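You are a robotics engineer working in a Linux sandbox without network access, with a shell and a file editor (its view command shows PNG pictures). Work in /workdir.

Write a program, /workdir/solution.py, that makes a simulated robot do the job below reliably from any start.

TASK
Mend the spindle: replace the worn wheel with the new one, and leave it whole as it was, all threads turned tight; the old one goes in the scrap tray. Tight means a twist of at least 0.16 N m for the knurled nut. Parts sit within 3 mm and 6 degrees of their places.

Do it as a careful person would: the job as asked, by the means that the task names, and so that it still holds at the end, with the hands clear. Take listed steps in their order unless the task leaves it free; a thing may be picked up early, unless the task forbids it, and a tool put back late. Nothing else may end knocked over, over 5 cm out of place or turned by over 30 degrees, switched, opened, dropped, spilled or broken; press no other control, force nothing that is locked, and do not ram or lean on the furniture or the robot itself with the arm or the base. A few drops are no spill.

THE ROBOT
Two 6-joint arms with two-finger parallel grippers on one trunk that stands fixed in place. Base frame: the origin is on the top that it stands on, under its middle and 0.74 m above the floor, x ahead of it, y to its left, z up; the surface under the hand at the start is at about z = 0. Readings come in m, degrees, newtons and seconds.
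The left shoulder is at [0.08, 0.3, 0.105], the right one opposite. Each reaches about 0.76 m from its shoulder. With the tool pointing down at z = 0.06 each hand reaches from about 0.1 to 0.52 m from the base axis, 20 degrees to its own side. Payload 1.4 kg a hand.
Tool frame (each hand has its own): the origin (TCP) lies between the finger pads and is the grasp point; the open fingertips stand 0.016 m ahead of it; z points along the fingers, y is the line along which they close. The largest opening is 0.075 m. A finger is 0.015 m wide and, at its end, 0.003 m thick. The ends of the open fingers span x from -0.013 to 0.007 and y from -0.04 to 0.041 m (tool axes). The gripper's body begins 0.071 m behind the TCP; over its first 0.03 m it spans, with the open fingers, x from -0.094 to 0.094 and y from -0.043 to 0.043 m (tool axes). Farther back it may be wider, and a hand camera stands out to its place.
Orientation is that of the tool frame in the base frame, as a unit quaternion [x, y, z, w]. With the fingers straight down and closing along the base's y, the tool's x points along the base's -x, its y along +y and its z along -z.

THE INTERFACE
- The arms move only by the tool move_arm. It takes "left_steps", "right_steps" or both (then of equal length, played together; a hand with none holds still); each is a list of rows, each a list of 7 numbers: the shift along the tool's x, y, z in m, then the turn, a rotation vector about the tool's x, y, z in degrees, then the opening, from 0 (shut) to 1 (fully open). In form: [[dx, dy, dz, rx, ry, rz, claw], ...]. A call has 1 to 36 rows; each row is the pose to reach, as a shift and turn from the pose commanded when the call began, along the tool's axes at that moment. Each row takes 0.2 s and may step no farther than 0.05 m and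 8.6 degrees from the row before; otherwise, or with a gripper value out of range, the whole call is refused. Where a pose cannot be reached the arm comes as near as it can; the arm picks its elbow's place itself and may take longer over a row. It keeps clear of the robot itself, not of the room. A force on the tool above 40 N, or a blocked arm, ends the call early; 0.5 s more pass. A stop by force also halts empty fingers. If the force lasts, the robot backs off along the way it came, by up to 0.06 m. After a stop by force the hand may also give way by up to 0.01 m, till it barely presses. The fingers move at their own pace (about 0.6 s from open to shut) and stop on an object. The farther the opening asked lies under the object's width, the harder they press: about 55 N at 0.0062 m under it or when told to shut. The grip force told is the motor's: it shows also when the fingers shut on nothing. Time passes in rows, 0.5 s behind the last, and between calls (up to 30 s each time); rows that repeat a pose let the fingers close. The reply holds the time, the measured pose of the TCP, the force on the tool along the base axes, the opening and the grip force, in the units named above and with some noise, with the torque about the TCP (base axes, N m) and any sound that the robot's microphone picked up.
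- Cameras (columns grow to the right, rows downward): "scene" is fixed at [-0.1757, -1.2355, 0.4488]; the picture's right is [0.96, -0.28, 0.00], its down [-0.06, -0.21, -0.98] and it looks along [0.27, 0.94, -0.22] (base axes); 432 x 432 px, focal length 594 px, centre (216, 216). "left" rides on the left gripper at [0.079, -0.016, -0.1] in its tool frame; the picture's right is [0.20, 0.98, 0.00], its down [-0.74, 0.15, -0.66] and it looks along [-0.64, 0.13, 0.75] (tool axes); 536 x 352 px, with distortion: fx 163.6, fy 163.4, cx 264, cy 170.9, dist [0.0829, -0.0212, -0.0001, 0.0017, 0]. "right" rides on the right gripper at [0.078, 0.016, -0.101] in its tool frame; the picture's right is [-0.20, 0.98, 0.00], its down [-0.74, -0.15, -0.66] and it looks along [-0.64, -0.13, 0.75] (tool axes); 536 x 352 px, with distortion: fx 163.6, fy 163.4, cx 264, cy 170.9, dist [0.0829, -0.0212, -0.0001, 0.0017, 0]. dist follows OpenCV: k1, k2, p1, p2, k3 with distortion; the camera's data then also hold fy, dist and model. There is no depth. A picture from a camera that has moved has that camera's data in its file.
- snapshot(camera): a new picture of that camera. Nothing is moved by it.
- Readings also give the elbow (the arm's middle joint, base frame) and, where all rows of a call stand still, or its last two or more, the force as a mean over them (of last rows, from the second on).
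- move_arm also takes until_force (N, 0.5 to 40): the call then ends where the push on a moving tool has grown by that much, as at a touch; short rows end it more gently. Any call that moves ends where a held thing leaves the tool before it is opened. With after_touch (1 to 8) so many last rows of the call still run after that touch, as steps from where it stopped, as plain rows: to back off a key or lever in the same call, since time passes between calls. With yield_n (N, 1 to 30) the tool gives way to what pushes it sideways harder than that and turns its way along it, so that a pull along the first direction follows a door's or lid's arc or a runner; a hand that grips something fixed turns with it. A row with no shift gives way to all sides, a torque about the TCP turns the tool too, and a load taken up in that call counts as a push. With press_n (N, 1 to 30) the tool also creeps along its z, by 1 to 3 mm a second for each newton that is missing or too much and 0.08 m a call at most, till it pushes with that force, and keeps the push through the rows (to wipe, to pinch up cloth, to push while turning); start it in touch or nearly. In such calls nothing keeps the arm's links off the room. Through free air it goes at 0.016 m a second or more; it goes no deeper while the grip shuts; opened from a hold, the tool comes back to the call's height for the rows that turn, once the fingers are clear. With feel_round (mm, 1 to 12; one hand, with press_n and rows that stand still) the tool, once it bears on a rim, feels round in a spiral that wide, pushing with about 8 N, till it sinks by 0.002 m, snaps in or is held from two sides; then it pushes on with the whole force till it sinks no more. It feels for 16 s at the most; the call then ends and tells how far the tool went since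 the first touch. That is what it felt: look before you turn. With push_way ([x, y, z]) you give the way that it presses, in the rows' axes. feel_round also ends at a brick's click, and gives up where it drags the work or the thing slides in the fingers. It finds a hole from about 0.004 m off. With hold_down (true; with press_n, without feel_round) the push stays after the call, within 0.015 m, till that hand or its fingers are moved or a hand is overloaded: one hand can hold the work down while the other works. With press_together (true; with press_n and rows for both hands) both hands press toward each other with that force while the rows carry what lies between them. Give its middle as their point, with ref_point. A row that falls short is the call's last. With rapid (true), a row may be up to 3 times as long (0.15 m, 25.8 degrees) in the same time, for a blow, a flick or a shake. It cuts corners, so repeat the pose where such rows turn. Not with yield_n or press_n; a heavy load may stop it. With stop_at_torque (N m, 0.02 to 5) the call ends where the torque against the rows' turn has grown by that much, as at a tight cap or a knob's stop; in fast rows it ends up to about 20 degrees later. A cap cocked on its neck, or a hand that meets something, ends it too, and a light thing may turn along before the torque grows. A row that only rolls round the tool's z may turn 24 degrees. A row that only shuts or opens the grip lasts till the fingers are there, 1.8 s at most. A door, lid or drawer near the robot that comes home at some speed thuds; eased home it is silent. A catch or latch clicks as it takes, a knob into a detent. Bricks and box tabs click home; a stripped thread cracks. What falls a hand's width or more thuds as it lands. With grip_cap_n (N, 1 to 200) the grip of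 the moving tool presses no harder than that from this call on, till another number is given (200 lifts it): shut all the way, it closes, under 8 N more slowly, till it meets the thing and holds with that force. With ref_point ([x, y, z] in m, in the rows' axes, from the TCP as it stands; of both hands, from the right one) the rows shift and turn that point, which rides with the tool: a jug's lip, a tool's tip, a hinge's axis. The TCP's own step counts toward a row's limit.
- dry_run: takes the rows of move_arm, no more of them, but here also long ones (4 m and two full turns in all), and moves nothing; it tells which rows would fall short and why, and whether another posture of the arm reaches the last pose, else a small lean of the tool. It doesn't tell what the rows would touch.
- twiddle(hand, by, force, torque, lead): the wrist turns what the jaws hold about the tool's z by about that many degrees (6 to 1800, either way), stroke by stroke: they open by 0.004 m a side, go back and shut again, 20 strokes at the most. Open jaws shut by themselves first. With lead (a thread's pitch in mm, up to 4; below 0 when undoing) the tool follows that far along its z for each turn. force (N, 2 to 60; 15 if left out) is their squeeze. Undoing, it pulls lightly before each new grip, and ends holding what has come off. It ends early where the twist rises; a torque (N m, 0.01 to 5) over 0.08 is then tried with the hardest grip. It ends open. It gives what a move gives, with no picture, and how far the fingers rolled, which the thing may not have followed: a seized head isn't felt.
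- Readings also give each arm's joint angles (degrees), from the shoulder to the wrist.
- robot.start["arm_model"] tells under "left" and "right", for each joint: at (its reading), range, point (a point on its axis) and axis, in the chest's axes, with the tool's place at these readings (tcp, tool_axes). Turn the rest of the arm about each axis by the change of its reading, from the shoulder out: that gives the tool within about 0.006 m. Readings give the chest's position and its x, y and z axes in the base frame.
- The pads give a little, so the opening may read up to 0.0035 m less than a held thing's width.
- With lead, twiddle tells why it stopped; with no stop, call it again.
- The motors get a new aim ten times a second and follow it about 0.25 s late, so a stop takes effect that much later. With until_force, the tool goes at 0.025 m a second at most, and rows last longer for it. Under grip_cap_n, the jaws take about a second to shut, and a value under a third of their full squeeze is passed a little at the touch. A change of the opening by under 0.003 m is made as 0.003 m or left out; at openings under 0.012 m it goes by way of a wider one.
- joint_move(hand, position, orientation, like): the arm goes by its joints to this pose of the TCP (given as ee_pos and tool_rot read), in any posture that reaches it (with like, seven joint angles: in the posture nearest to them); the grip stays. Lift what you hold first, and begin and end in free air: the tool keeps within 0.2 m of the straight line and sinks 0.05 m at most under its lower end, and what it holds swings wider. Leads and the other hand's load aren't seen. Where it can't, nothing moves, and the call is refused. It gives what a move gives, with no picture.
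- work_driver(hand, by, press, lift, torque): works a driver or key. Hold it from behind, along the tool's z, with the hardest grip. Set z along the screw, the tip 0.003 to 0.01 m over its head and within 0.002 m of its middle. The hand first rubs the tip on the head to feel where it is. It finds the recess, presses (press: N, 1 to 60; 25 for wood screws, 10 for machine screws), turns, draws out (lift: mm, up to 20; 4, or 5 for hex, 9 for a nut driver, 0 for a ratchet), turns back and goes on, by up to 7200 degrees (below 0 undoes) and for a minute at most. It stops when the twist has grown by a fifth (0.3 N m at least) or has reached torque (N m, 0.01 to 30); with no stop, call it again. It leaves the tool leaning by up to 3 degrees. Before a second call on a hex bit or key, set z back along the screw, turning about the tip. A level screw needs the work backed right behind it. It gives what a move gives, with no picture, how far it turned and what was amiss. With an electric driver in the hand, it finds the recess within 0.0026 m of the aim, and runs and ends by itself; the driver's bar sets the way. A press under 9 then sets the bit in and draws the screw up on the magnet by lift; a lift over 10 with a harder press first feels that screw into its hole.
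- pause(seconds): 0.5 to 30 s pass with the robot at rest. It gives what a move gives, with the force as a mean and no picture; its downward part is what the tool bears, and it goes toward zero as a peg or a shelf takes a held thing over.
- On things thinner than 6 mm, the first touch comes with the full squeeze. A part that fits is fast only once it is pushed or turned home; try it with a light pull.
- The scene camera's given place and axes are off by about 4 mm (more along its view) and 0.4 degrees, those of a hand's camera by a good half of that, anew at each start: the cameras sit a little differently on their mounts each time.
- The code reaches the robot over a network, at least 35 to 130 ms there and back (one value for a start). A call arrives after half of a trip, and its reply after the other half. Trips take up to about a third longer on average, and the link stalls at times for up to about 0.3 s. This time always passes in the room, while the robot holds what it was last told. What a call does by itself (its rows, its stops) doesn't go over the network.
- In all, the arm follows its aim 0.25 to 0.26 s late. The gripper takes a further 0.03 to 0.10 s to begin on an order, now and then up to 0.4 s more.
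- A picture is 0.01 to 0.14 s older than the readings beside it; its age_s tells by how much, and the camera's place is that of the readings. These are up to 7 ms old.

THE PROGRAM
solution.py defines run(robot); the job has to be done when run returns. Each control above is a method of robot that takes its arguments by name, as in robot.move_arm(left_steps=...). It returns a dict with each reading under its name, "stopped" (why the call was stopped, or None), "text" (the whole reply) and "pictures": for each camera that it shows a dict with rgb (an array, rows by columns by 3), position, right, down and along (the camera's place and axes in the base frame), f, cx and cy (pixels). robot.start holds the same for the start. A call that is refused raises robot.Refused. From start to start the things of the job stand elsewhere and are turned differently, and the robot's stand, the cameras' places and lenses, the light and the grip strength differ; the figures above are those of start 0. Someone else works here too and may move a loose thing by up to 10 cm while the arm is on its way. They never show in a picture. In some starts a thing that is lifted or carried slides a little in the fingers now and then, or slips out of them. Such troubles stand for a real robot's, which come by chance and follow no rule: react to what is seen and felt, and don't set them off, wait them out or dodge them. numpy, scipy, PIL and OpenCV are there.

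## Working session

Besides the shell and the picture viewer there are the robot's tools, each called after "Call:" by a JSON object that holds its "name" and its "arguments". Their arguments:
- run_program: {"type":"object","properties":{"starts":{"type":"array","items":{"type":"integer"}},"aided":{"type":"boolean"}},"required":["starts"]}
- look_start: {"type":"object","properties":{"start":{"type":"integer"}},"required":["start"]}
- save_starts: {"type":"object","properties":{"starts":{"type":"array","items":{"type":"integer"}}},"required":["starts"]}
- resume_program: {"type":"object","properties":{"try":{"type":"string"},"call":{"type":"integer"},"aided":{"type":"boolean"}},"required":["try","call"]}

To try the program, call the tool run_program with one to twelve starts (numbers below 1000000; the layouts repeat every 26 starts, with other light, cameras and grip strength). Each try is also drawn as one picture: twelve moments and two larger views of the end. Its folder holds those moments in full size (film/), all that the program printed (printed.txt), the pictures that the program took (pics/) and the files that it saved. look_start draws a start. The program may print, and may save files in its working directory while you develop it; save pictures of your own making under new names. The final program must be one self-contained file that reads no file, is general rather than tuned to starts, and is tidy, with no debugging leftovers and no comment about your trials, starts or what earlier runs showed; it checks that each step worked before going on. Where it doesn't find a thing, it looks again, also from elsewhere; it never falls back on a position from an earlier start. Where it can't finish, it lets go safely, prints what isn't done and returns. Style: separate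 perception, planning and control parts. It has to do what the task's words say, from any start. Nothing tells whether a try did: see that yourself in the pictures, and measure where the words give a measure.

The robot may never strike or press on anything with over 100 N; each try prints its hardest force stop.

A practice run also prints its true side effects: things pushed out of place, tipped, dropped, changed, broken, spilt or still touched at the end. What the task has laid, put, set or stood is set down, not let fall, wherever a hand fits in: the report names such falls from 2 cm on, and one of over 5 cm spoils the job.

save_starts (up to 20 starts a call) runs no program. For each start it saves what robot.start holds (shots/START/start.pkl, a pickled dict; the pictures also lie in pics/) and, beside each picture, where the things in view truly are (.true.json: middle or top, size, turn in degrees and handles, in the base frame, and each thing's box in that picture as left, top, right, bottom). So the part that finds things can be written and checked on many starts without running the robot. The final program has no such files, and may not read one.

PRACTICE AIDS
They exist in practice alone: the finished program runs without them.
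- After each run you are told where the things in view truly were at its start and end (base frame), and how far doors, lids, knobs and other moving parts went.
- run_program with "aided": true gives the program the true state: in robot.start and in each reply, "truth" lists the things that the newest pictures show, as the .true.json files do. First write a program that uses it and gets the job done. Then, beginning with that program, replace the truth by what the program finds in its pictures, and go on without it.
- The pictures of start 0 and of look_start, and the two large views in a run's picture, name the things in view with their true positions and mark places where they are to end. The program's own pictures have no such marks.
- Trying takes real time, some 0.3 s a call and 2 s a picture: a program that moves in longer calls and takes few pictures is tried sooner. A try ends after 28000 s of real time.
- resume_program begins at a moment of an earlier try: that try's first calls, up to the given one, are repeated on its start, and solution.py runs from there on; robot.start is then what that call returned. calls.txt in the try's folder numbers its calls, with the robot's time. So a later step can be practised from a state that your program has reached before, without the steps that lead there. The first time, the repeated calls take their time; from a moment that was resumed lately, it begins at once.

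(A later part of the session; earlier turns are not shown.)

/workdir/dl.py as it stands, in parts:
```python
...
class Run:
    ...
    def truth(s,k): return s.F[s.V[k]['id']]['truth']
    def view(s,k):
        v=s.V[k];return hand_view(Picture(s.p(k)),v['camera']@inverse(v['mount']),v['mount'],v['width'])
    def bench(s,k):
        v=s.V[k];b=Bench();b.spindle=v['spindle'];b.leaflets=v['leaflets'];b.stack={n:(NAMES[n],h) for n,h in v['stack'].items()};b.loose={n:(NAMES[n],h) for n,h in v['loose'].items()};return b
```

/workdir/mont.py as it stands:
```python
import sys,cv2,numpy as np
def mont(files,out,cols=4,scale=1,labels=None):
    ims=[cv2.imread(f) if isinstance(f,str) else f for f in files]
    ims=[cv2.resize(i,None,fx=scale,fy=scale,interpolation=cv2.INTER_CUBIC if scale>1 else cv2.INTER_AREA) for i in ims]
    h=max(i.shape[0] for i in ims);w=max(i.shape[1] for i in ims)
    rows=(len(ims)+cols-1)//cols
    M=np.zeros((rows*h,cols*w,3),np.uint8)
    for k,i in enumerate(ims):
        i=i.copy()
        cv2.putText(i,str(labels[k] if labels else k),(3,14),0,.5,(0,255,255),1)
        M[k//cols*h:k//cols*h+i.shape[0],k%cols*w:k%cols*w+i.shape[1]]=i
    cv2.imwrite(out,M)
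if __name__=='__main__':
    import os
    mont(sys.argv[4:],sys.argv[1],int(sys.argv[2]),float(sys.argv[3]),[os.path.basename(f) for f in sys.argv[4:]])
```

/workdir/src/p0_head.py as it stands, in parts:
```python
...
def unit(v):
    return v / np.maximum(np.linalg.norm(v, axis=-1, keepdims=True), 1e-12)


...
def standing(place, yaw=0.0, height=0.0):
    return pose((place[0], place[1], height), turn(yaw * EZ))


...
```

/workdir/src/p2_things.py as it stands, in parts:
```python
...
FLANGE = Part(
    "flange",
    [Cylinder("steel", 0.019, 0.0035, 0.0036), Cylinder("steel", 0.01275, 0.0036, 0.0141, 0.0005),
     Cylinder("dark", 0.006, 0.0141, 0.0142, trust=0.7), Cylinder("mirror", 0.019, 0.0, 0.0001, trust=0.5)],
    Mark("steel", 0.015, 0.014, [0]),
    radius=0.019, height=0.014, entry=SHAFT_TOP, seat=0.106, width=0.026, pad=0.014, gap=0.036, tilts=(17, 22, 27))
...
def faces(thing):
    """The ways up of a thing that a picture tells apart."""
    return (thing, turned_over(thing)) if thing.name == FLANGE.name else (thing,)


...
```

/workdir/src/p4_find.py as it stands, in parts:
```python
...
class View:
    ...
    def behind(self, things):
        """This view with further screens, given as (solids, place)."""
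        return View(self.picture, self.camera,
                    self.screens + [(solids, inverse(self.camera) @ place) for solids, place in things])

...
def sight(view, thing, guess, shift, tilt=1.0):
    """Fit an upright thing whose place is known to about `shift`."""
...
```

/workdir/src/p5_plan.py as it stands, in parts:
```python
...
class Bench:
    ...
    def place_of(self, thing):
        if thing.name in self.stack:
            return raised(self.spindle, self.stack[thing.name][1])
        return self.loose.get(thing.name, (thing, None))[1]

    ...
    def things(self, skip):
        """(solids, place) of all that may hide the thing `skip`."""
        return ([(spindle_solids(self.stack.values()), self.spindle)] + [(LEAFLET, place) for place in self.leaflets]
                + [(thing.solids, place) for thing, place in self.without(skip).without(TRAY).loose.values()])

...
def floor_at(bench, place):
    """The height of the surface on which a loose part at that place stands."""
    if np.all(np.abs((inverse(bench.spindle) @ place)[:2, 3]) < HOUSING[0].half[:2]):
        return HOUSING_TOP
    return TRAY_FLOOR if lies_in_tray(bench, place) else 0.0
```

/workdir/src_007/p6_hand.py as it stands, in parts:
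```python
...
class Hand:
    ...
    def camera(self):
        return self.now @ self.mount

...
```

```bash
cd /workdir && cat src/p5_plan.py
```

```text
# ======================================================================================
# Planning
# ======================================================================================

TOOL_DOWN = np.diag([-1.0, 1.0, -1.0])
WORK_RADIUS = 0.48
YAWS = np.arange(-180, 180, 10.0)
SPARE_TILTS = (8, 0, -10, -20, -30, 35, 42)
TURNING_TILTS = (-32, 38)
# The height of a part's foot when it is clear of the shaft, and how far over a part or the tray the hand waits.
CLEAR = SHAFT_TOP + 0.014
HOVER = 0.04
TRAY_HOVER = 0.055
DRAW = 0.04
# Postures that a way may pass: the reach from the arm's base, the height and the tilt of the tool.
STOPOVERS = ((0.2, 0.13, 10), (0.16, 0.2, 14), (0.2, 0.21, 20), (0.3, 0.08, 18), (0.3, 0.16, 20), (0.28, 0.23, 25),
             (0.17, 0.27, 31), (0.22, 0.29, 35), (0.33, 0.31, 42))


def tool_axes(yaw, tilt):
    """The fingers point down and lean by `tilt` toward the heading `yaw`; the camera is behind them."""
    return turn(yaw * EZ) @ turn(-tilt * EY) @ TOOL_DOWN


def grasp_on(part, yaw, tilt):
    """The tool's pose in a part's frame."""
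    axes = tool_axes(yaw, tilt)
    return pose(part.pad * EZ - axes @ PAD, axes)


class Arm:
    """Kinematics of one arm. Its joints: heading, shoulder, elbow, wrist pitch, wrist yaw, roll."""

    SHOULDER_OUT, UPPER, FORE, WRIST = 0.02, 0.264, np.array([0.245, 0.0, 0.06]), 0.074
    TOOL = pose((0.166, 0, -0.044), turn(90 * EY))

    def __init__(self, model, chest):
        self.base = np.add(chest, [*model["point"][0][:2], model["point"][1][2]])
        ranges = np.delete(np.array(model["range"], float), 2, axis=0)
        ranges[0] = np.abs(ranges[0]).min() * np.array([-1, 1])
        ranges[4] -= 90
        self.low, self.high = ranges.T

    def heading_to(self, point):
        return heading(point - self.base)

    def distance_to(self, point):
        return np.linalg.norm((point - self.base)[..., :2], axis=-1)

    def joints(self, tool):
        """The joint angles for a tool pose, or None if the arm is too short."""
        wrist = tool @ inverse(self.TOOL)
        azimuth = self.heading_to(wrist[:3, 3])
        pitch, yaw, roll = Rotation.from_matrix(turn(-azimuth * EZ) @ wrist[:3, :3]).as_euler("YZX", degrees=True)
        out = self.distance_to(wrist[:3, 3]) - self.SHOULDER_OUT - self.WRIST * np.cos(np.radians(pitch))
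        up = wrist[2, 3] - self.base[2] + self.WRIST * np.sin(np.radians(pitch))
        span, fore = np.hypot(out, up), np.linalg.norm(self.FORE)
        if not 0.05 < span < self.UPPER + fore:
            return None
        at_shoulder = np.arccos((self.UPPER ** 2 + span ** 2 - fore ** 2) / (2 * self.UPPER * span))
        at_elbow = np.arccos((self.UPPER ** 2 + fore ** 2 - span ** 2) / (2 * self.UPPER * fore))
        shoulder = np.degrees(np.arctan2(out, up) - at_shoulder)
        elbow = np.degrees(np.pi - at_elbow + np.arctan2(self.FORE[2], self.FORE[0]))
        return np.array([azimuth, shoulder, elbow, pitch + 90 - shoulder - elbow, yaw, roll])

    def slack(self, joints):
        """How far the nearest joint is from its limit, or the elbow from being stretched."""
        return min(np.min(joints - self.low), np.min(self.high - joints), (joints[2] - 22) / 4)

    def chain(self, joints):
        """For rows of joint angles: the tool poses, and balls that cover the links from the wrist back."""
        def about(axis, angles):
            return turn(np.outer(angles, axis))

        q = np.atleast_2d(joints).T
        upper = about(EZ, q[0]) @ about(EY, q[1])
        fore = upper @ about(EY, q[2] - 90)
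        link = fore @ about(EY, q[3])
        shoulder = self.base + self.SHOULDER_OUT * radial(q[0])
        elbow = shoulder + self.UPPER * upper[..., 2]
        knuckle = elbow + fore @ self.FORE
        wrist = np.tile(np.eye(4), (len(knuckle), 1, 1))
        wrist[:, :3, 3] = knuckle + self.WRIST * link[..., 0]
        wrist[:, :3, :3] = link @ about(EZ, q[4]) @ about(EX, q[5])
        centres = [wrist[:, :3, 3] + 0.05 * link[..., 2]]
        centres += [knuckle + s * (elbow - knuckle) for s in np.arange(5) / 5]
        centres += [elbow + s * (shoulder - elbow) for s in np.arange(7) / 6]
        balls = np.stack(centres, axis=1)
        return wrist @ self.TOOL, np.concatenate([balls, np.full((*balls.shape[:2], 1), 0.042)], axis=2)

    def tool(self, joints):
        return self.chain(joints)[0][0]

    def posture(self, azimuth, reach, height, tilt):
        return self.joints(pose((self.base + reach * radial(azimuth)) * [1, 1, 0] + height * EZ,
                                tool_axes(azimuth, tilt)))

    def balls(self, joints, on_tool):
        """For rows of joint angles: the balls that ride on the tool, and those of the links."""
        tools, links = self.chain(joints)
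        moved = np.tile(on_tool, (len(tools), 1, 1))
        moved[..., :3] = np.einsum("nij,kj->nki", tools[:, :3, :3], on_tool[:, :3]) + tools[:, None, :3, 3]
        return moved, links


def calibrate(arm, bearings):
    """Where the spindle stands in an arm's own terms, and how far its joints are from their readings.

    A bearing is a pair of joint readings and the tool's pose in the spindle's frame.
    """
    joints, tools = map(np.array, zip(*bearings))

    def misses(x):
        miss = arm.chain(joints + [0, *x[4:]])[0] - standing(x, x[3], x[2]) @ tools
        return np.concatenate([miss[:, :3, 3].ravel() / 0.002, miss[:, :3, :3].ravel() / 0.012,
                               x[4:] / [2, 2, 2, 3, 3], [x[2] / 0.005]])

    first = arm.tool(joints[0]) @ inverse(tools[0])
    x = least_squares(misses, [*first[:2, 3], 0, yaw_of(first), 0, 0, 0, 0, 0], loss="soft_l1", x_scale="jac").x
    return standing(x, x[3], x[2]), x[4:]


def outside(excess):
    """The signed distance from a box-like shape, given how far a point exceeds it along each axis."""
    return np.linalg.norm(np.maximum(excess, 0), axis=-1) + np.minimum(excess.max(-1), 0)


def from_post(points, foot, radius, top):
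    across = np.linalg.norm(points[..., :2] - foot[:2], axis=-1)
    return outside(np.stack([across - radius, points[..., 2] - top], axis=-1))


def from_solid(points, solid):
    if isinstance(solid, Box):
        return outside(np.abs(points - solid.centre) - solid.half)
    return np.maximum(from_post(points, solid.centre, solid.radius, solid.high), -points[..., 2])


def from_balls(points, balls):
    return np.min(np.linalg.norm(points[..., None, :] - balls[..., None, :, :3], axis=-1) - balls[..., None, :, 3], -1)


def from_trunk(points):
    """The trunk is a round foot with a mast that leans back."""
    mast = unit(np.array([-0.3, 0.0, 1.0]))
    off_mast = np.linalg.norm(np.cross(points - 0.06 * EZ, mast), axis=-1) - 0.03
    return np.minimum(from_post(points, np.zeros(2), 0.052, 0.08), off_mast)


def from_arm_foot(points, base):
    """An arm stands on a post and a flat plate."""
    plate = outside(np.abs(points - base * [1, 1, 0]) - [0.038, 0.105, 0.045])
    return np.minimum(from_post(points, base, 0.042, 0.12), plate)


class Bench:
    """What is known of the things on the table.

    By name, `stack` holds the parts on the spindle with their heights, `loose` the other things with their places,
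    and `lost` the points near which things have to be looked for again.
    """

    def __init__(self):
        self.arms = []
        self.spindle = None
        self.leaflets = []
        self.bare = np.zeros(TABLE.shape[:2], bool)
        self.stack = {part.name: (part, part.seat) for part in STACK}
        self.loose = {}
        self.lost = {}

    def place_of(self, thing):
        if thing.name in self.stack:
            return raised(self.spindle, self.stack[thing.name][1])
        return self.loose.get(thing.name, (thing, None))[1]

    def as_it_lies(self, part):
        return {**self.stack, **self.loose}[part.name][0]

    def forget(self, thing):
        for entries in (self.stack, self.loose, self.lost):
            entries.pop(thing.name, None)

    def without(self, thing):
        twin = copy(self)
        twin.stack, twin.loose, twin.lost = dict(self.stack), dict(self.loose), dict(self.lost)
        twin.forget(thing)
        return twin

    def enter(self, thing, place):
        self.forget(thing)
        self.loose[thing.name] = (thing, place)

    def enter_on_spindle(self, part, height):
        self.forget(part)
        self.stack[part.name] = (part, height)

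    def from_shaft(self, place):
        return np.linalg.norm((place - self.spindle)[:2, 3])

    def things(self, skip):
        """(solids, place) of all that may hide the thing `skip`."""
        return ([(spindle_solids(self.stack.values()), self.spindle)] + [(LEAFLET, place) for place in self.leaflets]
                + [(thing.solids, place) for thing, place in self.without(skip).without(TRAY).loose.values()])

    def distance(self, points, skip=()):
        """How far points are from the nearest thing, other than the table and the things named in `skip`."""
        gaps = [from_trunk(points)] + [from_arm_foot(points, arm.base) for arm in self.arms]
        planes = LEAFLET[0].planes
        gaps += [np.max(apply(inverse(place), points) @ planes[:, :3].T + planes[:, 3], -1) for place in self.leaflets]
        things = [(thing.solids, place) for thing, place in self.loose.values() if thing.name not in skip]
        if self.spindle is not None:
            stack = [entry for name, entry in self.stack.items() if name not in skip]
            things.append((spindle_solids(stack), self.spindle))
        for solids, place in things:
            local = apply(inverse(place), points)
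            gaps += [from_solid(local, solid) for solid in solids]
        return np.min(gaps, axis=0)


def shortest_route(nodes, is_free):
    """The shortest free chain of the given joint angles from the first to the second, or None."""
    cost = np.linalg.norm((nodes[:, None] - nodes) * [1, 1.5, 1.5, 0.7, 0.7, 0.4], axis=2) + 8
    free = set()
    for _ in range(500):
        length, onward = dijkstra(cost, indices=1, return_predecessors=True)
        if np.isinf(length[0]):
            break
        route = [0]
        while route[-1] != 1:
            route.append(onward[route[-1]])
        for a, b in zip(route, route[1:]):
            if (a, b) not in free and not is_free(joint_steps(nodes[a], nodes[b], 2.5)):
                cost[a, b] = cost[b, a] = np.inf
                break
            free.add((a, b))
        else:
            return nodes[route]
    return None


def plan_route(hand, start, goal):
    """Joint angles between which the arm goes from the start to the goal, clear of everything; or None."""
    arm, on_tool = hand.arm, hand.tool_balls(loaded=True)
    ends = hand.clearance([start, goal], on_tool)
    stops = [arm.joints(raised(arm.tool(end), lift)) for end in (start, goal) for lift in (0.03, 0.06, 0.1, 0.15)]
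    for middle in np.linspace(start, goal, 6):
        for reach, height, tilt in STOPOVERS:
            stops.append(arm.posture(middle[0], reach, height, tilt))
            stops.append(np.concatenate([stops[-1][:4], middle[4:]]))
    stops = np.unique(np.round(hand.limited([joints for joints in stops if joints is not None], 2.5)), axis=0)
    for margin in (0.025, 0.015, 0.007):
        def clear(path):
            eased = [gap - 0.002 + max(0.04 * margin, -0.1 * gap) * np.abs(path - end).max(1)
                     for gap, end in zip(ends, (start, goal))]
            return hand.clearance(path, on_tool) >= np.minimum(margin, np.minimum(*eased))

        route = shortest_route(np.vstack([start, goal, stops[clear(stops)]]), lambda path: clear(path).all())
        if route is not None:
            note("  route", hand.side, len(route), margin, ends.round(3), goal.round())  #dbg
            return route
    return None


def joint_steps(a, b, step):
    return np.linspace(a, b, int(np.abs(b - a).max() / step) + 2)[1:]


def ease(hand, part, grasp, place, yaws, rise):
    """For each yaw of a part at a place: how well the hand gets there from `rise` over it; -inf if it doesn't."""
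    scores = np.full(len(yaws), -np.inf)
    on_tool = hand.tool_balls(part.gap)
    skip = (part.name, TRAY.name) if lies_in_tray(hand.bench, place) else (part.name,)
    for k, yaw in enumerate(yaws):
        tool = standing(place[:3, 3], yaw, place[2, 3]) @ grasp
        path = [hand.arm.joints(raised(tool, lift)) for lift in np.linspace(0, rise, 3)]
        slack = min(map(hand.slack, path))
        if slack > 2.5 and all(np.abs(path[0] - joints).max() > 8 for joints in hand.barred):
            gap = hand.clearance(path, on_tool, skip, floor=-0.03).min()
            if gap > -0.003:
                scores[k] = np.interp(gap, [-0.003, 0.005, 0.02], [-1, 0.3, 1]) + min(slack, 8) / 20
                scores[k] -= abs(path[0][5]) / 200
    return scores


def rise_over(bench, place):
    """How far over a place a part has to be lifted before it travels."""
    if bench.from_shaft(place) < 0.005:
        return CLEAR - place[2, 3]
    return TRAY_HOVER if lies_in_tray(bench, place) else HOVER


def landings(hand, goal):
    """The places at the goal where the hand can put the part that it holds, as (score, place); best first."""
    bench, part, grasp, found = hand.bench, hand.part, inverse(hand.held), []
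    tilt = -np.degrees(np.arcsin(hand.held[0, 2]))
    if goal == "spindle":
        places = [raised(bench.spindle, part.seat)] if min(part.tilts) - 7 < tilt < max(part.tilts) + 7 else []
    elif goal == "tray":
        places = [bench.place_of(TRAY) @ pose((x, 0, TRAY_FLOOR)) for x in (0, -0.025, 0.025)]
    elif goal == "rim":
        places = [] if min(TURNING_TILTS) + 7 < tilt < max(TURNING_TILTS) - 7 else parking_spots(hand, bench, part)
        tipping = pose(axes=turn((tilt - (-37 if tilt > 0 else 47)) * EY))
        grasp = raised(tipping, half_height(part, tipping)) @ raised(grasp, -part.height / 2)
    else:
        places = parking_spots(hand, bench, part)
    for rank, place in enumerate(places):
        yaws = np.array([yaw_of(place)]) if part is GUARD and goal == "spindle" else YAWS
        scores = ease(hand, part, grasp, place, yaws, rise_over(bench, place))
        if part is GUARD:
            # Best it faces the arm as it does on the spindle.
            swing = hand.arm.heading_to(place[:3, 3]) - hand.arm.heading_to(bench.spindle[:3, 3])
            scores -= np.abs(wrap(yaws - yaw_of(bench.spindle) - swing)) / 100
        if np.isfinite(scores.max()):
            tool = standing(place[:3, 3], yaws[scores.argmax()], place[2, 3]) @ grasp
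            found.append((scores.max() - 0.1 * rank, tool @ hand.held))
    return sorted(found, key=lambda landing: -landing[0])


def plan_landing(hand, start, goal):
    """The best place at the goal to which the held part can be carried from the joint angles `start`, or None."""
    for _, place in landings(hand, goal):
        over = hand.solve(raised(place, rise_over(hand.bench, place)) @ inverse(hand.held))
        if plan_route(hand, start, over) is not None:
            return place
    return None


def plan_grasp(hands, bench, part, goal):
    """The hand and the tool's pose with which a part is best taken in order to bring it to the goal, or None.

    A part that lies awkwardly is taken in whatever way will do, to be put down in a better place first.
    """
    if is_tipped(bench.place_of(part)):
        return None
    tilts = part.tilts if part.name in bench.stack else part.tilts + SPARE_TILTS
    return (best_grasp(hands, bench, part, goal, TURNING_TILTS if goal == "rim" else part.tilts, least=0.4)
            or best_grasp(hands, bench, part, "table", tilts, least=-9))


def best_grasp(hands, bench, part, goal, tilts, least):
    place, plans = bench.place_of(part), []
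    rise = rise_over(bench, place)
    for hand in hands:
        for rank, tilt in enumerate(tilts):
            grasp = grasp_on(part, 0, tilt)
            scores = ease(hand, part, grasp, place, YAWS, max(rise, HOVER))
            scores[scores < least] = -np.inf
            if part is GUARD and goal == "spindle":
                scores += ease(hand, part, grasp, raised(bench.spindle, part.seat),
                               YAWS + yaw_of(bench.spindle) - yaw_of(place), CLEAR - part.seat)
            tool = standing(place[:3, 3], YAWS[scores.argmax()], place[2, 3]) @ grasp
            score = scores.max() - 0.1 * min(rank, 3) - hand.arm.distance_to(bench.spindle[:3, 3])
            if goal != "table" and np.isfinite(score):
                score += max((there for there, _ in landings(hand.holding(part, tool, place), goal)), default=-np.inf)
            if np.isfinite(score):
                plans.append((score, hand, tool))
    for _, hand, tool in sorted(plans, key=lambda plan: -plan[0]):
        lifted = hand.solve(raised(tool, rise))
        if (plan_route(hand, hand.joints, lifted) is not None
                and plan_landing(hand.holding(part, tool, place), lifted, goal) is not None):
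            return hand, tool
    return None


def plan_draw(hands, bench, part):
    """The hand, its pose with the fingertips on a fallen part, and the way to draw that into the open; or None.

    A tipped part is drawn along its axis, which lays it on a face.
    """
    place, plans = bench.place_of(part), []
    top = top_of(part, place)
    ways = DRAW * radial(heading(place[:3, 2]) + np.arange(0, 360, 180 if is_tipped(place) else 30))
    for way in ways:
        room = bench.distance(top - 0.005 * EZ + np.outer((0.5, 1, 1.5), way), [part.name]) - part.radius
        if room.min() < -0.004 or floor_at(bench, pose(top + 1.5 * way)) != floor_at(bench, pose(top)):
            continue
        for hand, tilt in product(hands, (0, 15, -15, 30)):
            tip = pose(axes=tool_axes(0, tilt)) @ pose(-FINGERTIP)
            scores = np.minimum(*(ease(hand, part._replace(gap=0.002), tip, pose(end), YAWS, HOVER)
                                  for end in (top, top + way)))
            if np.isfinite(scores.max()):
                plans.append((scores.max() + 50 * room.mean(), hand, standing(top, YAWS[scores.argmax()], top[2]) @ tip, way))
    return max(plans, key=lambda plan: plan[0])[1:] if plans else None


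def parking_spots(hand, bench, part):
    """Places on the bare table with room round them, within easy reach and near the spindle; best first."""
    room = distance_transform_edt(bench.bare) * CELL - part.radius
    gap = bench.distance(TABLE + 0.01 * EZ) - part.radius
    score = (np.minimum(room, 0.05) + np.interp(gap, (0, 0.07, 0.14), (0, 0.07, 0.095))
             - 0.5 * np.maximum(np.abs(hand.arm.distance_to(TABLE) - 0.315) - 0.065, 0)
             - (0.02 if part is GUARD else 0.08) * np.linalg.norm(TABLE - bench.spindle[:3, 3], axis=-1))
    score[(room < 0.012) | (gap < 0.025) | ~around(bench.spindle[:3, 3], WORK_RADIUS - 0.05)] = -np.inf
    spots = []
    while len(spots) < 8 and np.isfinite(score.max()):
        spots.append(standing(TABLE.reshape(-1, 3)[score.argmax()]))
        score[around(spots[-1][:3, 3], 0.04)] = -np.inf
    return spots


def stroke_yaws(hand, bench):
    """The tool's yaws, in rising order, through which the hand can turn the nut in one stroke."""
    yaws = hand.arm.heading_to(bench.spindle[:3, 3]) + np.linspace(-60, 60, 17)
    free = np.isfinite(ease(hand, NUT, grasp_on(NUT, 0, NUT.tilts[0]), raised(bench.spindle, NUT.seat), yaws, 0.018))
    runs = np.split(np.flatnonzero(free), np.flatnonzero(np.diff(np.flatnonzero(free)) > 1) + 1)
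    return yaws[max(runs, key=len)]


def lies_in_tray(bench, place):
    tray = bench.place_of(TRAY)
    return tray is not None and np.all(np.abs((inverse(tray) @ place)[:2, 3]) < TRAY.solids[0].half[:2])


def floor_at(bench, place):
    """The height of the surface on which a loose part at that place stands."""
    if np.all(np.abs((inverse(bench.spindle) @ place)[:2, 3]) < HOUSING[0].half[:2]):
        return HOUSING_TOP
    return TRAY_FLOOR if lies_in_tray(bench, place) else 0.0
```

```bash
cd /workdir && cat src/p6_hand.py src/dev.py dl.py
```

```text
# ======================================================================================
# Control
# ======================================================================================

# The push at which a move that may meet something is ended, in N.
GENTLE = 20


class Trouble(Exception):
    """A step did not work out."""


class NoWay(Trouble):
    """The arm does not get where it should go."""


class Hand:
    """One arm with its gripper and camera.

    The arm's base and joints are not quite where the robot tells. `told` is the arm in the robot's terms, as are
    `read` and `aim`; `arm`, `now` and all targets are true, as far as the camera has shown.
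    """

    def __init__(self, robot, side, bench):
        self.robot, self.side, self.bench = robot, side, bench
        self.told = Arm(robot.start["arm_model"][side], robot.start["chest position"])
        self.arm = copy(self.told)
        self.reply = robot.start
        self.aim = self.read
        self.offset = self.usual_offset = np.zeros(6)
        self.bearings, self.barred = [], []
        self.opening = FULL_OPENING
        self.mount = inverse(self.read) @ Picture(robot.start["pictures"][side]).given
        self.part = self.held = self.other = None

    @property
    def read(self):
        return pose(self.reply[self.side + "_ee_pos"],
                    Rotation.from_quat(self.reply[self.side + "_tool_rot"]).as_matrix())

    @property
    def width(self):
        return self.reply[self.side + "_width"]

    @property
    def twist(self):
        """The torque on the tool about the upright, in N m."""
        return self.reply[self.side + "_wrist_torque"][2]

    @property
    def joints(self):
        return self.told.joints(self.read) + self.offset

    @property
    def now(self):
        return self.arm.tool(self.joints)

    @property
    def load(self):
        """The pose of the held part."""
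        return self.now @ self.held

    @property
    def outward(self):
        return np.sign(self.arm.base[1])

    @property
    def at_rest(self):
        return self.arm.posture(45 * self.outward, 0.2, 0.23, 20)

    def holding(self, part, tool, place):
        """This hand as it would be after taking a part from its place with the tool in that pose."""
        twin = copy(self)
        twin.bench = self.bench.without(part)
        yaw = yaw_of(place) if part is GUARD else yaw_of(tool) + 180
        twin.part, twin.held = part, inverse(tool) @ standing(place[:3, 3], yaw, place[2, 3])
        return twin

    def solve(self, tool):
        joints = self.arm.joints(tool)
        if joints is None:
            raise NoWay(f"a pose is out of the {self.side} arm's reach")
        return joints

    def look(self):
        picture = Picture(self.robot.snapshot(camera=self.side)["pictures"][self.side])
        return hand_view(picture, self.now, self.mount, self.width)

    def recalibrate(self):
        """Place the arm's base and joints so that they agree with all its bearings on the spindle."""
        frame, offsets = calibrate(self.told, self.bearings)
        change = self.bench.spindle @ inverse(frame)
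        self.arm.base = apply(change, self.told.base)
        self.offset = self.usual_offset = np.array([yaw_of(change), *offsets])

    def anchor(self, seen):
        """Take over where the camera sees the spindle now; this holds until the arm travels."""
        readings, tool = self.told.joints(self.read), inverse(self.mount @ seen)
        self.bearings.append((readings, tool))
        self.recalibrate()
        self.offset = self.solve(self.bench.spindle @ tool) - readings

    def slack(self, joints):
        return -99.0 if joints is None else self.arm.slack(joints - self.offset)

    def limited(self, joints, slack):
        """Rows of joint angles, kept that far inside the joints' ranges."""
        return np.clip(joints, self.arm.low + self.offset + slack, self.arm.high + self.offset - slack)

    def tool_balls(self, opening=None, loaded=False):
        if not loaded or self.part is None:
            return gripper_balls(opening or max(self.opening, self.width), self.mount[:3, 3])
        balls, load = self.tool_balls(self.part.width), part_balls(self.part)
        return np.vstack([balls, np.column_stack([apply(self.held, load[:, :3]), load[:, 3]])])

    def clearance(self, joints, on_tool, skip=(), floor=0.0):
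        """For rows of joint angles: the smallest gap between this arm and anything else, the other arm resting."""
        tool, links = self.arm.balls(joints, on_tool)
        other = np.concatenate(self.other.arm.balls(self.other.at_rest, self.other.tool_balls()), axis=1)[0]
        balls = np.concatenate([tool, links[:, :9]], axis=1)
        points = balls[..., :3]
        gaps = np.min([self.bench.distance(points, skip), from_balls(points, other) - 0.02, points[..., 2] - floor], 0)
        # The arm's own shape is well known, so a gap to it counts fourfold.
        own = 4 * (from_balls(tool[..., :3], links[:, 5:]) - tool[..., 3] - 0.012)
        return np.minimum((gaps - balls[..., 3]).min(1), own.min(1))

    def send(self, aims, **options):
        """Move through poses in the robot's terms. False if it stopped short."""
        for first in range(0, len(aims), 36):
            ways = [inverse(self.aim) @ aim for aim in aims[first:first + 36]]
            rows = [[*way[:3, 3].tolist(), *turn_of(way).tolist(), float(self.opening / FULL_OPENING)] for way in ways]
            self.reply = self.robot.move_arm(**{self.side + "_steps": rows}, **options)
            self.aim = aims[first:first + 36][-1]
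            distance, angle = apart(self.aim, self.read)
            if self.reply["stopped"] or "out of reach" in self.reply["text"] or distance > 0.03 or angle > 8:
                note("STOP", self.side, self.reply["stopped"], round(distance, 4), round(angle, 1))  #dbg
                self.aim = self.read
                return False
        return True

    def follow(self, path, rest=0, **options):
        """Move through true joint angles, then stand for `rest` rows. False if it stopped short."""
        aims = [self.aim]
        for aim in self.told.chain(self.limited(path, 0.7) - self.offset)[0]:
            aims += between(aims[-1], aim, 0.048, 8.4)
        arrived = self.send(aims[1:] + aims[-1:] * rest, **options)
        if self.part is not None and self.width < self.part.width / 3:
            name, self.part = self.part.name, None
            self.bench.lost[name] = self.load[:3, 3]
            raise Trouble(f"the {name} slipped out of the fingers")
        return arrived

    def move(self, target, speed=0.06, rest=1, **options):
        """Move straight to a pose."""
        return self.follow([self.solve(step) for step in between(self.now, target, speed * 0.2, 6)], rest, **options)

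    def creep(self, target):
        """Make a short move, aiming beyond the pose by as much as the joints' friction holds back."""
        point = PAD if self.part is None else self.held[:3, 3]
        lag = apply(self.aim, point) - apply(self.read, point)
        self.move(pose(0.75 * np.clip(lag, -0.003, 0.003)) @ target, 0.02)

    def settle(self, target):
        for _ in range(3):
            if apart(target, self.now)[0] > 0.0008:
                self.creep(target)

    def travel(self, target):
        """Go to a pose or to joint angles by a way that keeps clear of everything."""
        self.offset = self.usual_offset
        goal = self.solve(target) if np.ndim(target) == 2 else target
        for _ in range(3):
            if np.abs(goal - self.joints).max() < 1.5:
                return
            route = plan_route(self, self.joints, goal)
            if route is None:
                raise NoWay(f"the {self.side} arm finds no free way")
            if self.follow(self.paced(np.concatenate([joint_steps(a, b, 0.5) for a, b in zip(route, route[1:])])), 1):
                return
        raise NoWay(f"the {self.side} arm was stopped on its way")

    def paced(self, path):
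        """Thin a dense path out to one entry a row, easing in and out."""
        tools = self.arm.chain(path)[0]
        turns = Rotation.from_matrix(tools[:, :3, :3])
        steps = np.maximum(np.linalg.norm(np.diff(tools[:, :3, 3], axis=0), axis=1) / 0.03,
                           np.degrees((turns[:-1].inv() * turns[1:]).magnitude()) / 7)
        rows = np.concatenate([[0], np.cumsum(steps)])
        speeds = np.array([0.3, 0.7] + [1] * max(0, int(np.ceil(rows[-1])) - 2) + [0.7, 0.3])
        return path[np.minimum(np.searchsorted(rows, np.cumsum(speeds) / speeds.sum() * rows[-1]), len(path) - 1)]

    def rest(self):
        self.travel(self.at_rest)

    def set_opening(self, opening, **options):
        self.opening = opening
        self.send([self.aim], **options)

    def grip(self, part, force=200):
        """Shut the fingers on a part; open them again if they are not on it."""
        self.set_opening(0.0, grip_cap_n=force)
        if not -0.004 < self.width - part.width < 0.002:
            note("grip width", self.width)  #dbg
            self.set_opening(max(part.gap, min(self.width + 0.006, FULL_OPENING)))
            raise Trouble(f"the fingers missed the {part.name}")

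    def touch_down(self, target):
        """Lower the tool, from just over the pose `target`, until it or the held part bears on something."""
        self.move(raised(target, 0.008))
        for height in np.arange(0.004, -0.02, -0.003):
            if not self.follow([self.solve(raised(target, height))]):
                break
            if self.read[2, 3] - self.aim[2, 3] > 0.0045:
                note("  down", round(height, 3), fmt(self.load if self.part else self.now), self.reply[self.side + "_wrist_force"])  #dbg
                self.follow([self.solve(raised(target, height + 0.003))])
                return
        raise Trouble(f"the {self.side} hand felt nothing under it")

    def drag(self, start, way, **options):
        """Bear down lightly at a pose, by aiming under it, and move sideways by `way`."""
        self.move(raised(start, 0.01))
        self.settle(raised(start, 0.01))
        pressed = raised(start, -0.014)
        self.move(pressed, 0.02)
        self.follow([self.solve(step) for step in between(pressed, pose(way) @ pressed, 0.003, 6)], 1, **options)

    def let_go(self, part):
        self.part = None
        self.set_opening(part.gap)


import pickle as _pk, time as _tm, traceback as _tb
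np.set_printoptions(precision=4, suppress=True, linewidth=200, legacy="1.25")
_LOG, _TXT, _FITS, _ST = [], [], [], {"n": 0, "t": 0, "truth": {}}
def note(*a): _TXT.append(f"[{_ST['n']} {_ST['t']:.0f}s] " + " ".join(str(x) for x in a))
def fmt(T): return f"{(T[:3,3]*1e3).round(1)} z{np.degrees(T[:2,2]).round(1)} yaw {heading(T[:3,0]):.1f}"
def tru(n):
    t = _ST["truth"].get({"guard": "wheel guard", "nut": "knurled nut", "flange": "wheel flange", "tray": "scrap tray"}.get(n, n))
    return f"T{t['centre'][:2]} foot {t['foot_top_z'][0]} yaw {t['yaw']:.0f} tilt {t['tilt']}" if t else ""
_CK = {}
def checkpoint(j):
    b = j.bench
    _CK[_ST["n"]] = _pk.dumps(dict(start={k: v for k, v in j.hand.robot.start.items() if k not in ("pictures", "truth")}, todo=len(j.to_do), hand=j.hand.side, spindle=b.spindle, leaflets=b.leaflets, bare=b.bare, lost=b.lost, ud=[k for k, v in {**b.stack, **b.loose}.items() if v[0][-1] is True], stack={k: v[1] for k, v in b.stack.items()}, loose={k: v[1] for k, v in b.loose.items()},
        hands=[dict({k: v for k, v in h.__dict__.items() if k not in ("robot", "bench", "told", "arm", "other", "part", "reply")}, base=h.arm.base, part=h.part and h.part.name, reply={k: v for k, v in h.reply.items() if k not in ("pictures", "truth")}) for h in j.hands]))
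def restore(robot, blob):
    import base64, zlib
    d = _pk.loads(zlib.decompress(base64.b64decode(blob))); N = {t.name: t for t in (*STACK, NEW_WHEEL, TRAY)}
    N.update({k: turned_over(N[k]) for k in d.get("ud", [])})
    pic = dict(rgb=np.zeros((4, 4, 3)), f=1, cx=0, cy=0, right=EX, down=EY, along=EZ, position=EX)
    robot.start = dict(d["start"], pictures=dict(left=pic, right=pic)); j = Job(robot); b = j.bench
    b.spindle, b.leaflets, b.bare = d["spindle"], d["leaflets"], d["bare"]; b.stack = {k: (N[k], v) for k, v in d["stack"].items()}; b.loose = {k: (N[k], v) for k, v in d["loose"].items()}
    b.lost = d.get("lost", {})
    for h, s in zip(j.hands, d["hands"]):
        h.arm.base = s.pop("base"); h.__dict__.update(s); h.part = N.get(s["part"])
        if h.side == d["hand"]: j.hand = h
    j.to_do = j.to_do[len(j.to_do) - d["todo"]:]; j.lookout.survey = lambda: None
    return j
_STD = {h+k for h in ('left_','right_') for k in ('ee_pos','tool_rot','wrist_force','wrist_torque','width','gripper_force','joint angles','elbow','mean force')} | {'text','clock','truth','pictures','chest position','chest axes','stopped','taken','stops so far',"left joints allow a turn about the tool's z of","right joints allow a turn about the tool's z of"}
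class _Rec:
    def __init__(s, r):
        s._r = r; s.start = r.start; s.Refused = r.Refused; s._see(r.start); _LOG.append(dict(n=0, name="start", kw={}, r=r.start))
    def _see(s, r):
        for t in r.get("truth", []): _ST["truth"][t["name"]] = t
        for c, p in r.get("pictures", {}).items(): p["id"] = (_ST["n"], c)
    def __getattr__(s, name):
        def call(**kw):
            r = getattr(s._r, name)(**kw); _ST["n"] += 1; _ST["t"] = r.get("clock", _ST["t"]); s._see(r)
            _LOG.append(dict(n=_ST["n"], name=name, kw=kw, r=r))
            ex = [l for l in r["text"].split("\n") if l.split(":")[0] not in _STD]
            if ex: note("EXTRA", ex)
            return r
        return call
_pi = Picture.__init__
def _pinit(s, d): _pi(s, d); s.id = d.get("id")
Picture.__init__ = _pinit
_VIEWS = []
_hl = Hand.look
def _hlook(h):
    v = _hl(h); b = h.bench
    _VIEWS.append(dict(id=v.picture.id, camera=v.camera, mount=h.mount, width=h.width, part=h.part and h.part.name, held=h.held, spindle=b.spindle, leaflets=b.leaflets, stack={k: x[1] for k, x in b.stack.items()}, loose={k: x[1] for k, x in b.loose.items()}))
    return v
Hand.look = _hlook
_run = run
def run(robot):
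    t0 = _tm.time()
    try: _run(_Rec(robot))
    except Exception:
        note(_tb.format_exc()); print(_tb.format_exc()[-400:])
    finally:
        note("real", round(_tm.time() - t0))
        open("notes.txt", "w").write("\n".join(_TXT) + "\n"); _pk.dump(dict(log=_LOG, views=_VIEWS, ck=_CK), open("log.pkl", "wb"))
"""offline helpers for new-format logs"""
import numpy as np, cv2, pickle, glob, time, sys
from mont import mont
from dv import big, dots, start, truth
np.set_printoptions(precision=4, suppress=True, linewidth=200)
for f in sorted(glob.glob('/workdir/src/p*.py')): exec(open(f).read())
def log(n, s): return pickle.load(open(f'/workdir/runs/{n:03d}_start{s}/log.pkl','rb'))
def frames(L):
    st={};out={}
    for e in L['log']:
        st.update({k:v for k,v in e['r'].items() if k not in('pictures','truth')})
        for c,p in e['r'].get('pictures',{}).items(): out[e['n'],c]=dict(p=p,c=c,w=st.get(c+'_width'),st=dict(st),truth={t['name']:t for t in e['r'].get('truth',[])})
    return out
def deser(ss):
    out=[]
    for n,d in ss:
        o=globals()[n].__new__(globals()[n]);o.__dict__.update(d);out.append(o)
    return out
def overlay(p,items,s=3):
    im=big(p,s);P=Picture(p)
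    for solids,seen,screens in items:
        E=outline(P,solids,seen,screens) if isinstance(solids,list) else solids
        if not len(E.points): continue
        sc=EdgeScan(P,E,seen,np.zeros(3),7);o,b=sc.nearest_edges(.8);ok=(b>.3)&(abs(o)<.8);c=E.colours!=''
        dots(im,sc.pixels[ok&c],s,(0,255,0));dots(im,sc.pixels[~ok&c],s,(0,0,255));dots(im,sc.pixels[~c],s,(255,255,0),0)
    return im
def fmt(T): return f"{(T[:3,3]*1e3).round(1)} z{np.degrees(T[:2,2]).round(1)} yaw {heading(T[:3,0]):.1f}"
def crop(im,uv,s,half):
    x,y=int(uv[0]*s),int(uv[1]*s);pad=cv2.copyMakeBorder(im,half,half,half,half,0)
    x=min(max(x,0),im.shape[1]);y=min(max(y,0),im.shape[0])
    return pad[y:y+2*half,x:x+2*half]
VERB=[0]
def note(*a):
    if VERB[0]: print(*a)
def tru(n): return ''
def turn_onto(a, b):
    axis = np.cross(a, b)
    return unit(axis) * np.degrees(np.arctan2(np.linalg.norm(axis), a @ b))
NAMES={t.name:t for t in (*STACK,NEW_WHEEL,TRAY)}
class Run:
    def __init__(s,n,st):
        s.L=log(n,st);s.F=frames(s.L);s.V={v['id'][0]:v for v in s.L['views']}
    def p(s,k): return s.F[s.V[k]['id']]['p']
    def truth(s,k): return s.F[s.V[k]['id']]['truth']
    def view(s,k):
        v=s.V[k];return hand_view(Picture(s.p(k)),v['camera']@inverse(v['mount']),v['mount'],v['width'])
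    def bench(s,k):
        v=s.V[k];b=Bench();b.spindle=v['spindle'];b.leaflets=v['leaflets'];b.stack={n:(NAMES[n],h) for n,h in v['stack'].items()};b.loose={n:(NAMES[n],h) for n,h in v['loose'].items()};return b
```

```bash
cd /workdir && cat > f5.py <<'EOF'
from dl import *
import re,os
out=[]
for d in sorted(glob.glob('runs/0*_start*')):
    n,s=re.match(r'runs/(\d+)_start(\d+)',d).groups();n=int(n)
    if n not in map(int,sys.argv[1:]) or not os.path.exists(d+'/notes.txt'): continue
    ks=[int(m.group(1)) for l in open(d+'/notes.txt') if (m:=re.match(r'\[(\d+) \d+s\]\s+look at flange',l))]
    if not ks: continue
    R=Run(n,s)
    for k in ks:
        if k not in R.V: continue
        t=R.truth(k).get('wheel flange');b=R.bench(k);v=R.view(k)
        if 'flange' not in b.loose: continue
        place=b.place_of(FLANGE);guess=standing(place[:3,3],0,floor_at(b,place))
        S=[sight(v.behind(b.things(FLANGE)),f,guess,0.006) for f in faces(FLANGE)]
        ray=place[:3,3]-v.camera[:3,3]
        print(n,s,k,'tilt',t and t['tilt'],'elev %.0f d %.0f'%(np.degrees(np.arcsin(-unit(ray)[2])),1e3*np.linalg.norm(ray)),[(round(x.support,2),x.count,round(x.place[2,3]*1e3,1)) for x in S],flush=True)
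EOF
OMP_NUM_THREADS=1 python3 f5.py 20 21 22 > o1 2>&1 & OMP_NUM_THREADS=1 python3 f5.py 13 > o2 2>&1; wait; sed 's/np.float64//g' o1; sed 's/np.float64//g' o2
```

```text
20 47 3 tilt 0 elev 33 d 161 [((0.92), 109, (7.6)), ((0.4), 50, (-1.2))]
20 47 5 tilt 0 elev 33 d 161 [((0.95), 120, (7.8)), ((0.6), 44, (-8.0))]
20 47 7 tilt 0 elev 21 d 143 [((0.89), 108, (8.3)), ((0.66), 31, (3.8))]
21 47 3 tilt 0 elev 33 d 161 [((0.93), 111, (7.6)), ((0.4), 51, (-1.0))]
21 47 4 tilt 0 elev 32 d 159 [((0.93), 112, (7.8)), ((0.51), 23, (5.6))]
21 47 6 tilt 0 elev 20 d 143 [((0.91), 105, (8.0)), ((0.46), 21, (5.6))]
21 47 23 tilt 180 elev 83 d 196 [((0.63), 76, (7.9)), ((1.0), 85, (2.9))]
21 47 25 tilt 180 elev 33 d 161 [((0.31), 35, (3.4)), ((0.93), 82, (1.3))]
21 47 27 tilt 180 elev 20 d 143 [((0.3), 27, (3.9)), ((1.0), 74, (1.3))]
21 47 30 tilt 180 elev 33 d 164 [((0.28), 32, (2.1)), ((0.91), 91, (1.8))]
21 47 32 tilt 180 elev 33 d 159 [((0.3), 31, (1.4)), ((0.95), 86, (1.9))]
21 47 34 tilt 180 elev 20 d 145 [((0.42), 34, (-1.7)), ((0.96), 73, (1.3))]
21 47 37 tilt 180 elev 33 d 161 [((0.27), 33, (3.1)), ((0.85), 89, (1.9))]
21 47 39 tilt 180 elev 33 d 160 [((0.2), 22, (1.5)), ((0.98), 87, (1.9))]
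21 47 41 tilt 180 elev 20 d 143 [((0.33), 36, (1.2)), ((0.96), 74, (1.2))]
21 47 44 tilt 180 elev 33 d 162 [((0.31), 37, (3.3)), ((1.0), 94, (1.4))]
21 47 47 tilt 180 elev 33 d 160 [((0.3), 33, (3.7)), ((1.0), 88, (1.3))]
21 47 49 tilt 180 elev 20 d 144 [((0.31), 26, (1.9)), ((1.0), 74, (1.7))]
21 47 52 tilt 180 elev 32 d 161 [((0.31), 38, (2.8)), ((0.89), 91, (1.7))]
21 47 54 tilt 180 elev 33 d 159 [((0.36), 35, (-1.6)), ((0.93), 86, (1.4))]
21 47 56 tilt 180 elev 20 d 144 [((0.45), 36, (-1.7)), ((1.0), 74, (1.4))]
21 47 59 tilt 180 elev 32 d 163 [((0.26), 28, (0.8)), ((0.91), 90, (1.3))]
21 47 61 tilt 180 elev 33 d 159 [((0.33), 38, (4.1)), ((1.0), 88, (1.9))]
21 47 63 tilt 180 elev 20 d 144 [((0.33), 27, (-0.4)), ((1.0), 73, (1.3))]
21 47 66 tilt 180 elev 32 d 163 [((0.3), 36, (1.6)), ((0.91), 90, (1.5))]
21 47 69 tilt 180 elev 32 d 160 [((0.29), 33, (2.5)), ((0.93), 85, (1.6))]
21 47 71 tilt 180 elev 20 d 144 [((0.28), 23, (1.2)), ((1.0), 73, (1.2))]
21 47 74 tilt 180 elev 33 d 163 [((0.3), 36, (2.3)), ((0.96), 93, (1.3))]
21 47 76 tilt 180 elev 33 d 160 [((0.41), 40, (0.2)), ((0.98), 88, (1.8))]
21 47 78 tilt 180 elev 20 d 144 [((0.37), 31, (-1.0)), ((1.0), 73, (1.3))]
21 47 81 tilt 180 elev 32 d 164 [((0.37), 38, (-1.2)), ((0.91), 89, (1.5))]
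21 47 83 tilt 180 elev 33 d 159 [((0.28), 29, (1.7)), ((0.95), 86, (1.7))]
21 47 85 tilt 180 elev 20 d 143 [((0.35), 40, (2.0)), ((1.0), 74, (1.0))]
21 47 88 tilt 180 elev 32 d 162 [((0.37), 38, (-0.2)), ((0.89), 90, (1.7))]
21 47 91 tilt 180 elev 33 d 160 [((0.27), 30, (3.5)), ((1.0), 88, (1.7))]
21 47 93 tilt 180 elev 20 d 144 [((0.31), 29, (1.6)), ((0.96), 72, (1.1))]
21 47 96 tilt 180 elev 32 d 162 [((0.37), 39, (-0.8)), ((0.91), 91, (1.8))]
21 47 98 tilt 180 elev 33 d 159 [((0.41), 40, (-0.1)), ((1.0), 88, (1.8))]
21 47 100 tilt 180 elev 20 d 145 [((0.34), 30, (2.9)), ((1.0), 73, (1.7))]
21 47 103 tilt 180 elev 33 d 162 [((0.28), 32, (1.1)), ((0.92), 92, (2.1))]
21 47 105 tilt 180 elev 33 d 158 [((0.38), 36, (-0.8)), ((0.93), 86, (1.8))]
21 47 107 tilt 180 elev 20 d 143 [((0.3), 25, (1.0)), ((1.0), 74, (1.4))]
21 47 110 tilt 180 elev 33 d 162 [((0.3), 35, (2.1)), ((0.91), 91, (1.1))]
21 47 113 tilt 180 elev 33 d 161 [((0.28), 29, (3.1)), ((1.0), 88, (1.7))]
21 47 115 tilt 180 elev 20 d 144 [((0.54), 54, (11.4)), ((1.0), 73, (1.1))]
21 47 118 tilt 180 elev 32 d 163 [((0.26), 29, (2.6)), ((0.94), 91, (1.6))]
21 47 120 tilt 180 elev 33 d 160 [((0.3), 33, (3.4)), ((0.95), 86, (1.7))]
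21 47 122 tilt 180 elev 19 d 144 [((0.25), 23, (3.3)), ((0.96), 72, (1.0))]
21 47 125 tilt 180 elev 33 d 162 [((0.29), 34, (3.1)), ((0.91), 91, (1.5))]
21 47 127 tilt 180 elev 33 d 158 [((0.31), 34, (1.3)), ((0.84), 84, (1.8))]
21 47 129 tilt 180 elev 20 d 144 [((0.53), 52, (11.6)), ((1.0), 73, (1.2))]
21 47 132 tilt 180 elev 33 d 161 [((0.4), 42, (0.1)), ((0.89), 91, (1.6))]
21 47 135 tilt 180 elev 33 d 161 [((0.31), 35, (3.8)), ((0.95), 86, (1.7))]
21 47 137 tilt 180 elev 20 d 144 [((0.25), 32, (1.6)), ((1.0), 75, (1.3))]
21 47 140 tilt 180 elev 33 d 162 [((0.31), 36, (1.9)), ((0.91), 91, (1.4))]
21 47 142 tilt 180 elev 33 d 159 [((0.33), 40, (4.1)), ((0.98), 88, (1.6))]
21 47 144 tilt 180 elev 20 d 143 [((0.28), 23, (1.5)), ((1.0), 74, (1.1))]
21 47 147 tilt 180 elev 32 d 163 [((0.25), 27, (1.5)), ((0.91), 91, (1.6))]
21 47 149 tilt 180 elev 56 d 184 [((0.53), 54, (7.0)), ((0.98), 81, (1.2))]
21 47 159 tilt 180 elev 33 d 160 [((0.28), 30, (1.4)), ((1.0), 86, (1.6))]
21 47 161 tilt 180 elev 20 d 143 [((0.37), 31, (-0.5)), ((1.0), 74, (1.2))]
21 47 178 tilt 180 elev 81 d 195 [((0.67), 96, (8.1)), ((0.94), 96, (3.0))]
21 47 223 tilt 180 elev 33 d 162 [((0.26), 27, (0.5)), ((0.9), 80, (1.4))]
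22 47 2 tilt None elev 85 d 195 [((0.85), 138, (5.4)), ((1.0), 93, (1.1))]
22 47 5 tilt None elev 51 d 178 [((0.55), 59, (8.2)), ((1.0), 85, (1.3))]
22 47 8 tilt None elev 84 d 194 [((0.83), 135, (5.7)), ((1.0), 95, (1.3))]
22 47 10 tilt None elev 82 d 156 [((0.67), 116, (8.2)), ((0.67), 98, (1.5))]
22 47 13 tilt None elev 51 d 177 [((0.53), 55, (8.1)), ((0.98), 83, (1.3))]
22 47 15 tilt None elev 84 d 193 [((0.81), 129, (5.7)), ((1.0), 95, (1.3))]
22 47 17 tilt None elev 82 d 156 [((0.65), 112, (8.2)), ((0.67), 99, (1.4))]
22 47 35 tilt 0 elev 25 d 155 [((0.95), 119, (2.7)), ((0.41), 53, (-6.5))]
22 47 37 tilt 0 elev 50 d 178 [((0.86), 99, (1.8)), ((0.58), 32, (-0.2))]
22 47 39 tilt 0 elev 41 d 150 [((0.92), 94, (1.9)), ((0.6), 23, (0.3))]
22 47 54 tilt 0 elev 51 d 176 [((0.8), 87, (1.8)), ((0.57), 31, (-0.5))]
22 47 100 tilt 0 elev 85 d 193 [((0.89), 123, (1.1)), ((1.0), 80, (-2.5))]
22 47 102 tilt 0 elev 83 d 155 [((0.76), 106, (0.8)), ((0.92), 84, (-4.7))]
22 47 105 tilt 0 elev 35 d 164 [((0.94), 110, (2.0)), ((0.51), 53, (-6.2))]
22 47 108 tilt 0 elev 50 d 177 [((0.81), 89, (1.6)), ((0.58), 32, (-1.0))]
22 47 110 tilt 0 elev 42 d 149 [((0.9), 94, (1.4)), ((0.6), 26, (0.3))]
22 47 124 tilt 0 elev 51 d 177 [((0.84), 95, (1.9)), ((0.59), 33, (0.2))]
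13 15 167 tilt 0 elev 50 d 171 [((0.83), 92, (0.1)), ((0.54), 29, (-1.0))]
13 15 217 tilt 0 elev 51 d 176 [((0.81), 88, (-0.0)), ((0.57), 31, (-0.7))]
13 15 219 tilt 0 elev 41 d 146 [((0.92), 102, (-0.2)), ((0.56), 42, (-16.3))]
13 17 192 tilt 0 elev 51 d 173 [((0.86), 98, (-0.2)), ((0.59), 35, (-1.2))]
13 17 247 tilt 0 elev 51 d 172 [((0.84), 95, (-0.3)), ((0.59), 35, (-0.7))]
13 17 249 tilt 0 elev 42 d 145 [((0.95), 107, (-0.8)), ((0.5), 36, (-16.6))]
13 18 177 tilt 0 elev 50 d 175 [((0.51), 34, (66.1)), ((0.72), 38, (66.1))]
13 23 172 tilt 0 elev 50 d 173 [((0.92), 110, (0.3)), ((0.57), 32, (-0.4))]
13 23 231 tilt 0 elev 51 d 173 [((0.91), 108, (-0.0)), ((0.59), 35, (-0.7))]
13 23 233 tilt 0 elev 41 d 145 [((0.96), 108, (-0.5)), ((0.52), 38, (-16.4))]
13 24 172 tilt 0 elev 50 d 171 [((0.77), 83, (1.5)), ((0.28), 29, (-9.7))]
13 24 232 tilt 0 elev 51 d 173 [((0.81), 90, (1.9)), ((0.51), 27, (0.7))]
13 24 234 tilt 0 elev 41 d 144 [((0.94), 109, (1.8)), ((0.54), 42, (-15.3))]
13 26 166 tilt 0 elev 50 d 172 [((0.85), 103, (1.0)), ((0.33), 32, (-9.0))]
13 26 224 tilt 0 elev 50 d 176 [((0.81), 95, (0.8)), ((0.41), 51, (-4.8))]
13 26 226 tilt 0 elev 40 d 146 [((0.77), 80, (1.1)), ((0.47), 35, (-14.2))]
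13 28 170 tilt 0 elev 52 d 173 [((0.84), 98, (0.3)), ((0.48), 29, (-0.8))]
13 28 235 tilt 0 elev 52 d 175 [((0.8), 90, (0.1)), ((0.47), 29, (-0.3))]
13 28 237 tilt 0 elev 42 d 146 [((0.91), 97, (-0.2)), ((0.5), 36, (-16.1))]
13 38 172 tilt 0 elev 51 d 176 [((0.79), 85, (2.6)), ((0.52), 24, (-4.1))]
13 38 229 tilt 0 elev 50 d 176 [((0.8), 86, (2.4)), ((0.5), 21, (-4.0))]
13 38 231 tilt 0 elev 40 d 148 [((0.81), 81, (2.7)), ((0.58), 22, (-4.7))]
13 51 171 tilt 0 elev 50 d 170 [((0.86), 99, (0.5)), ((0.55), 29, (-3.4))]
13 51 244 tilt 0 elev 52 d 173 [((0.82), 96, (0.1)), ((0.58), 32, (-3.3))]
13 51 246 tilt 0 elev 42 d 145 [((0.86), 87, (-0.3)), ((0.61), 46, (-17.1))]
13 54 175 tilt 0 elev 52 d 174 [((0.8), 87, (0.4)), ((0.49), 30, (-1.2))]
13 54 229 tilt 0 elev 51 d 175 [((0.79), 86, (0.2)), ((0.47), 30, (-1.5))]
13 54 231 tilt 0 elev 42 d 147 [((0.84), 86, (-0.1)), ((0.51), 36, (-16.4))]
```

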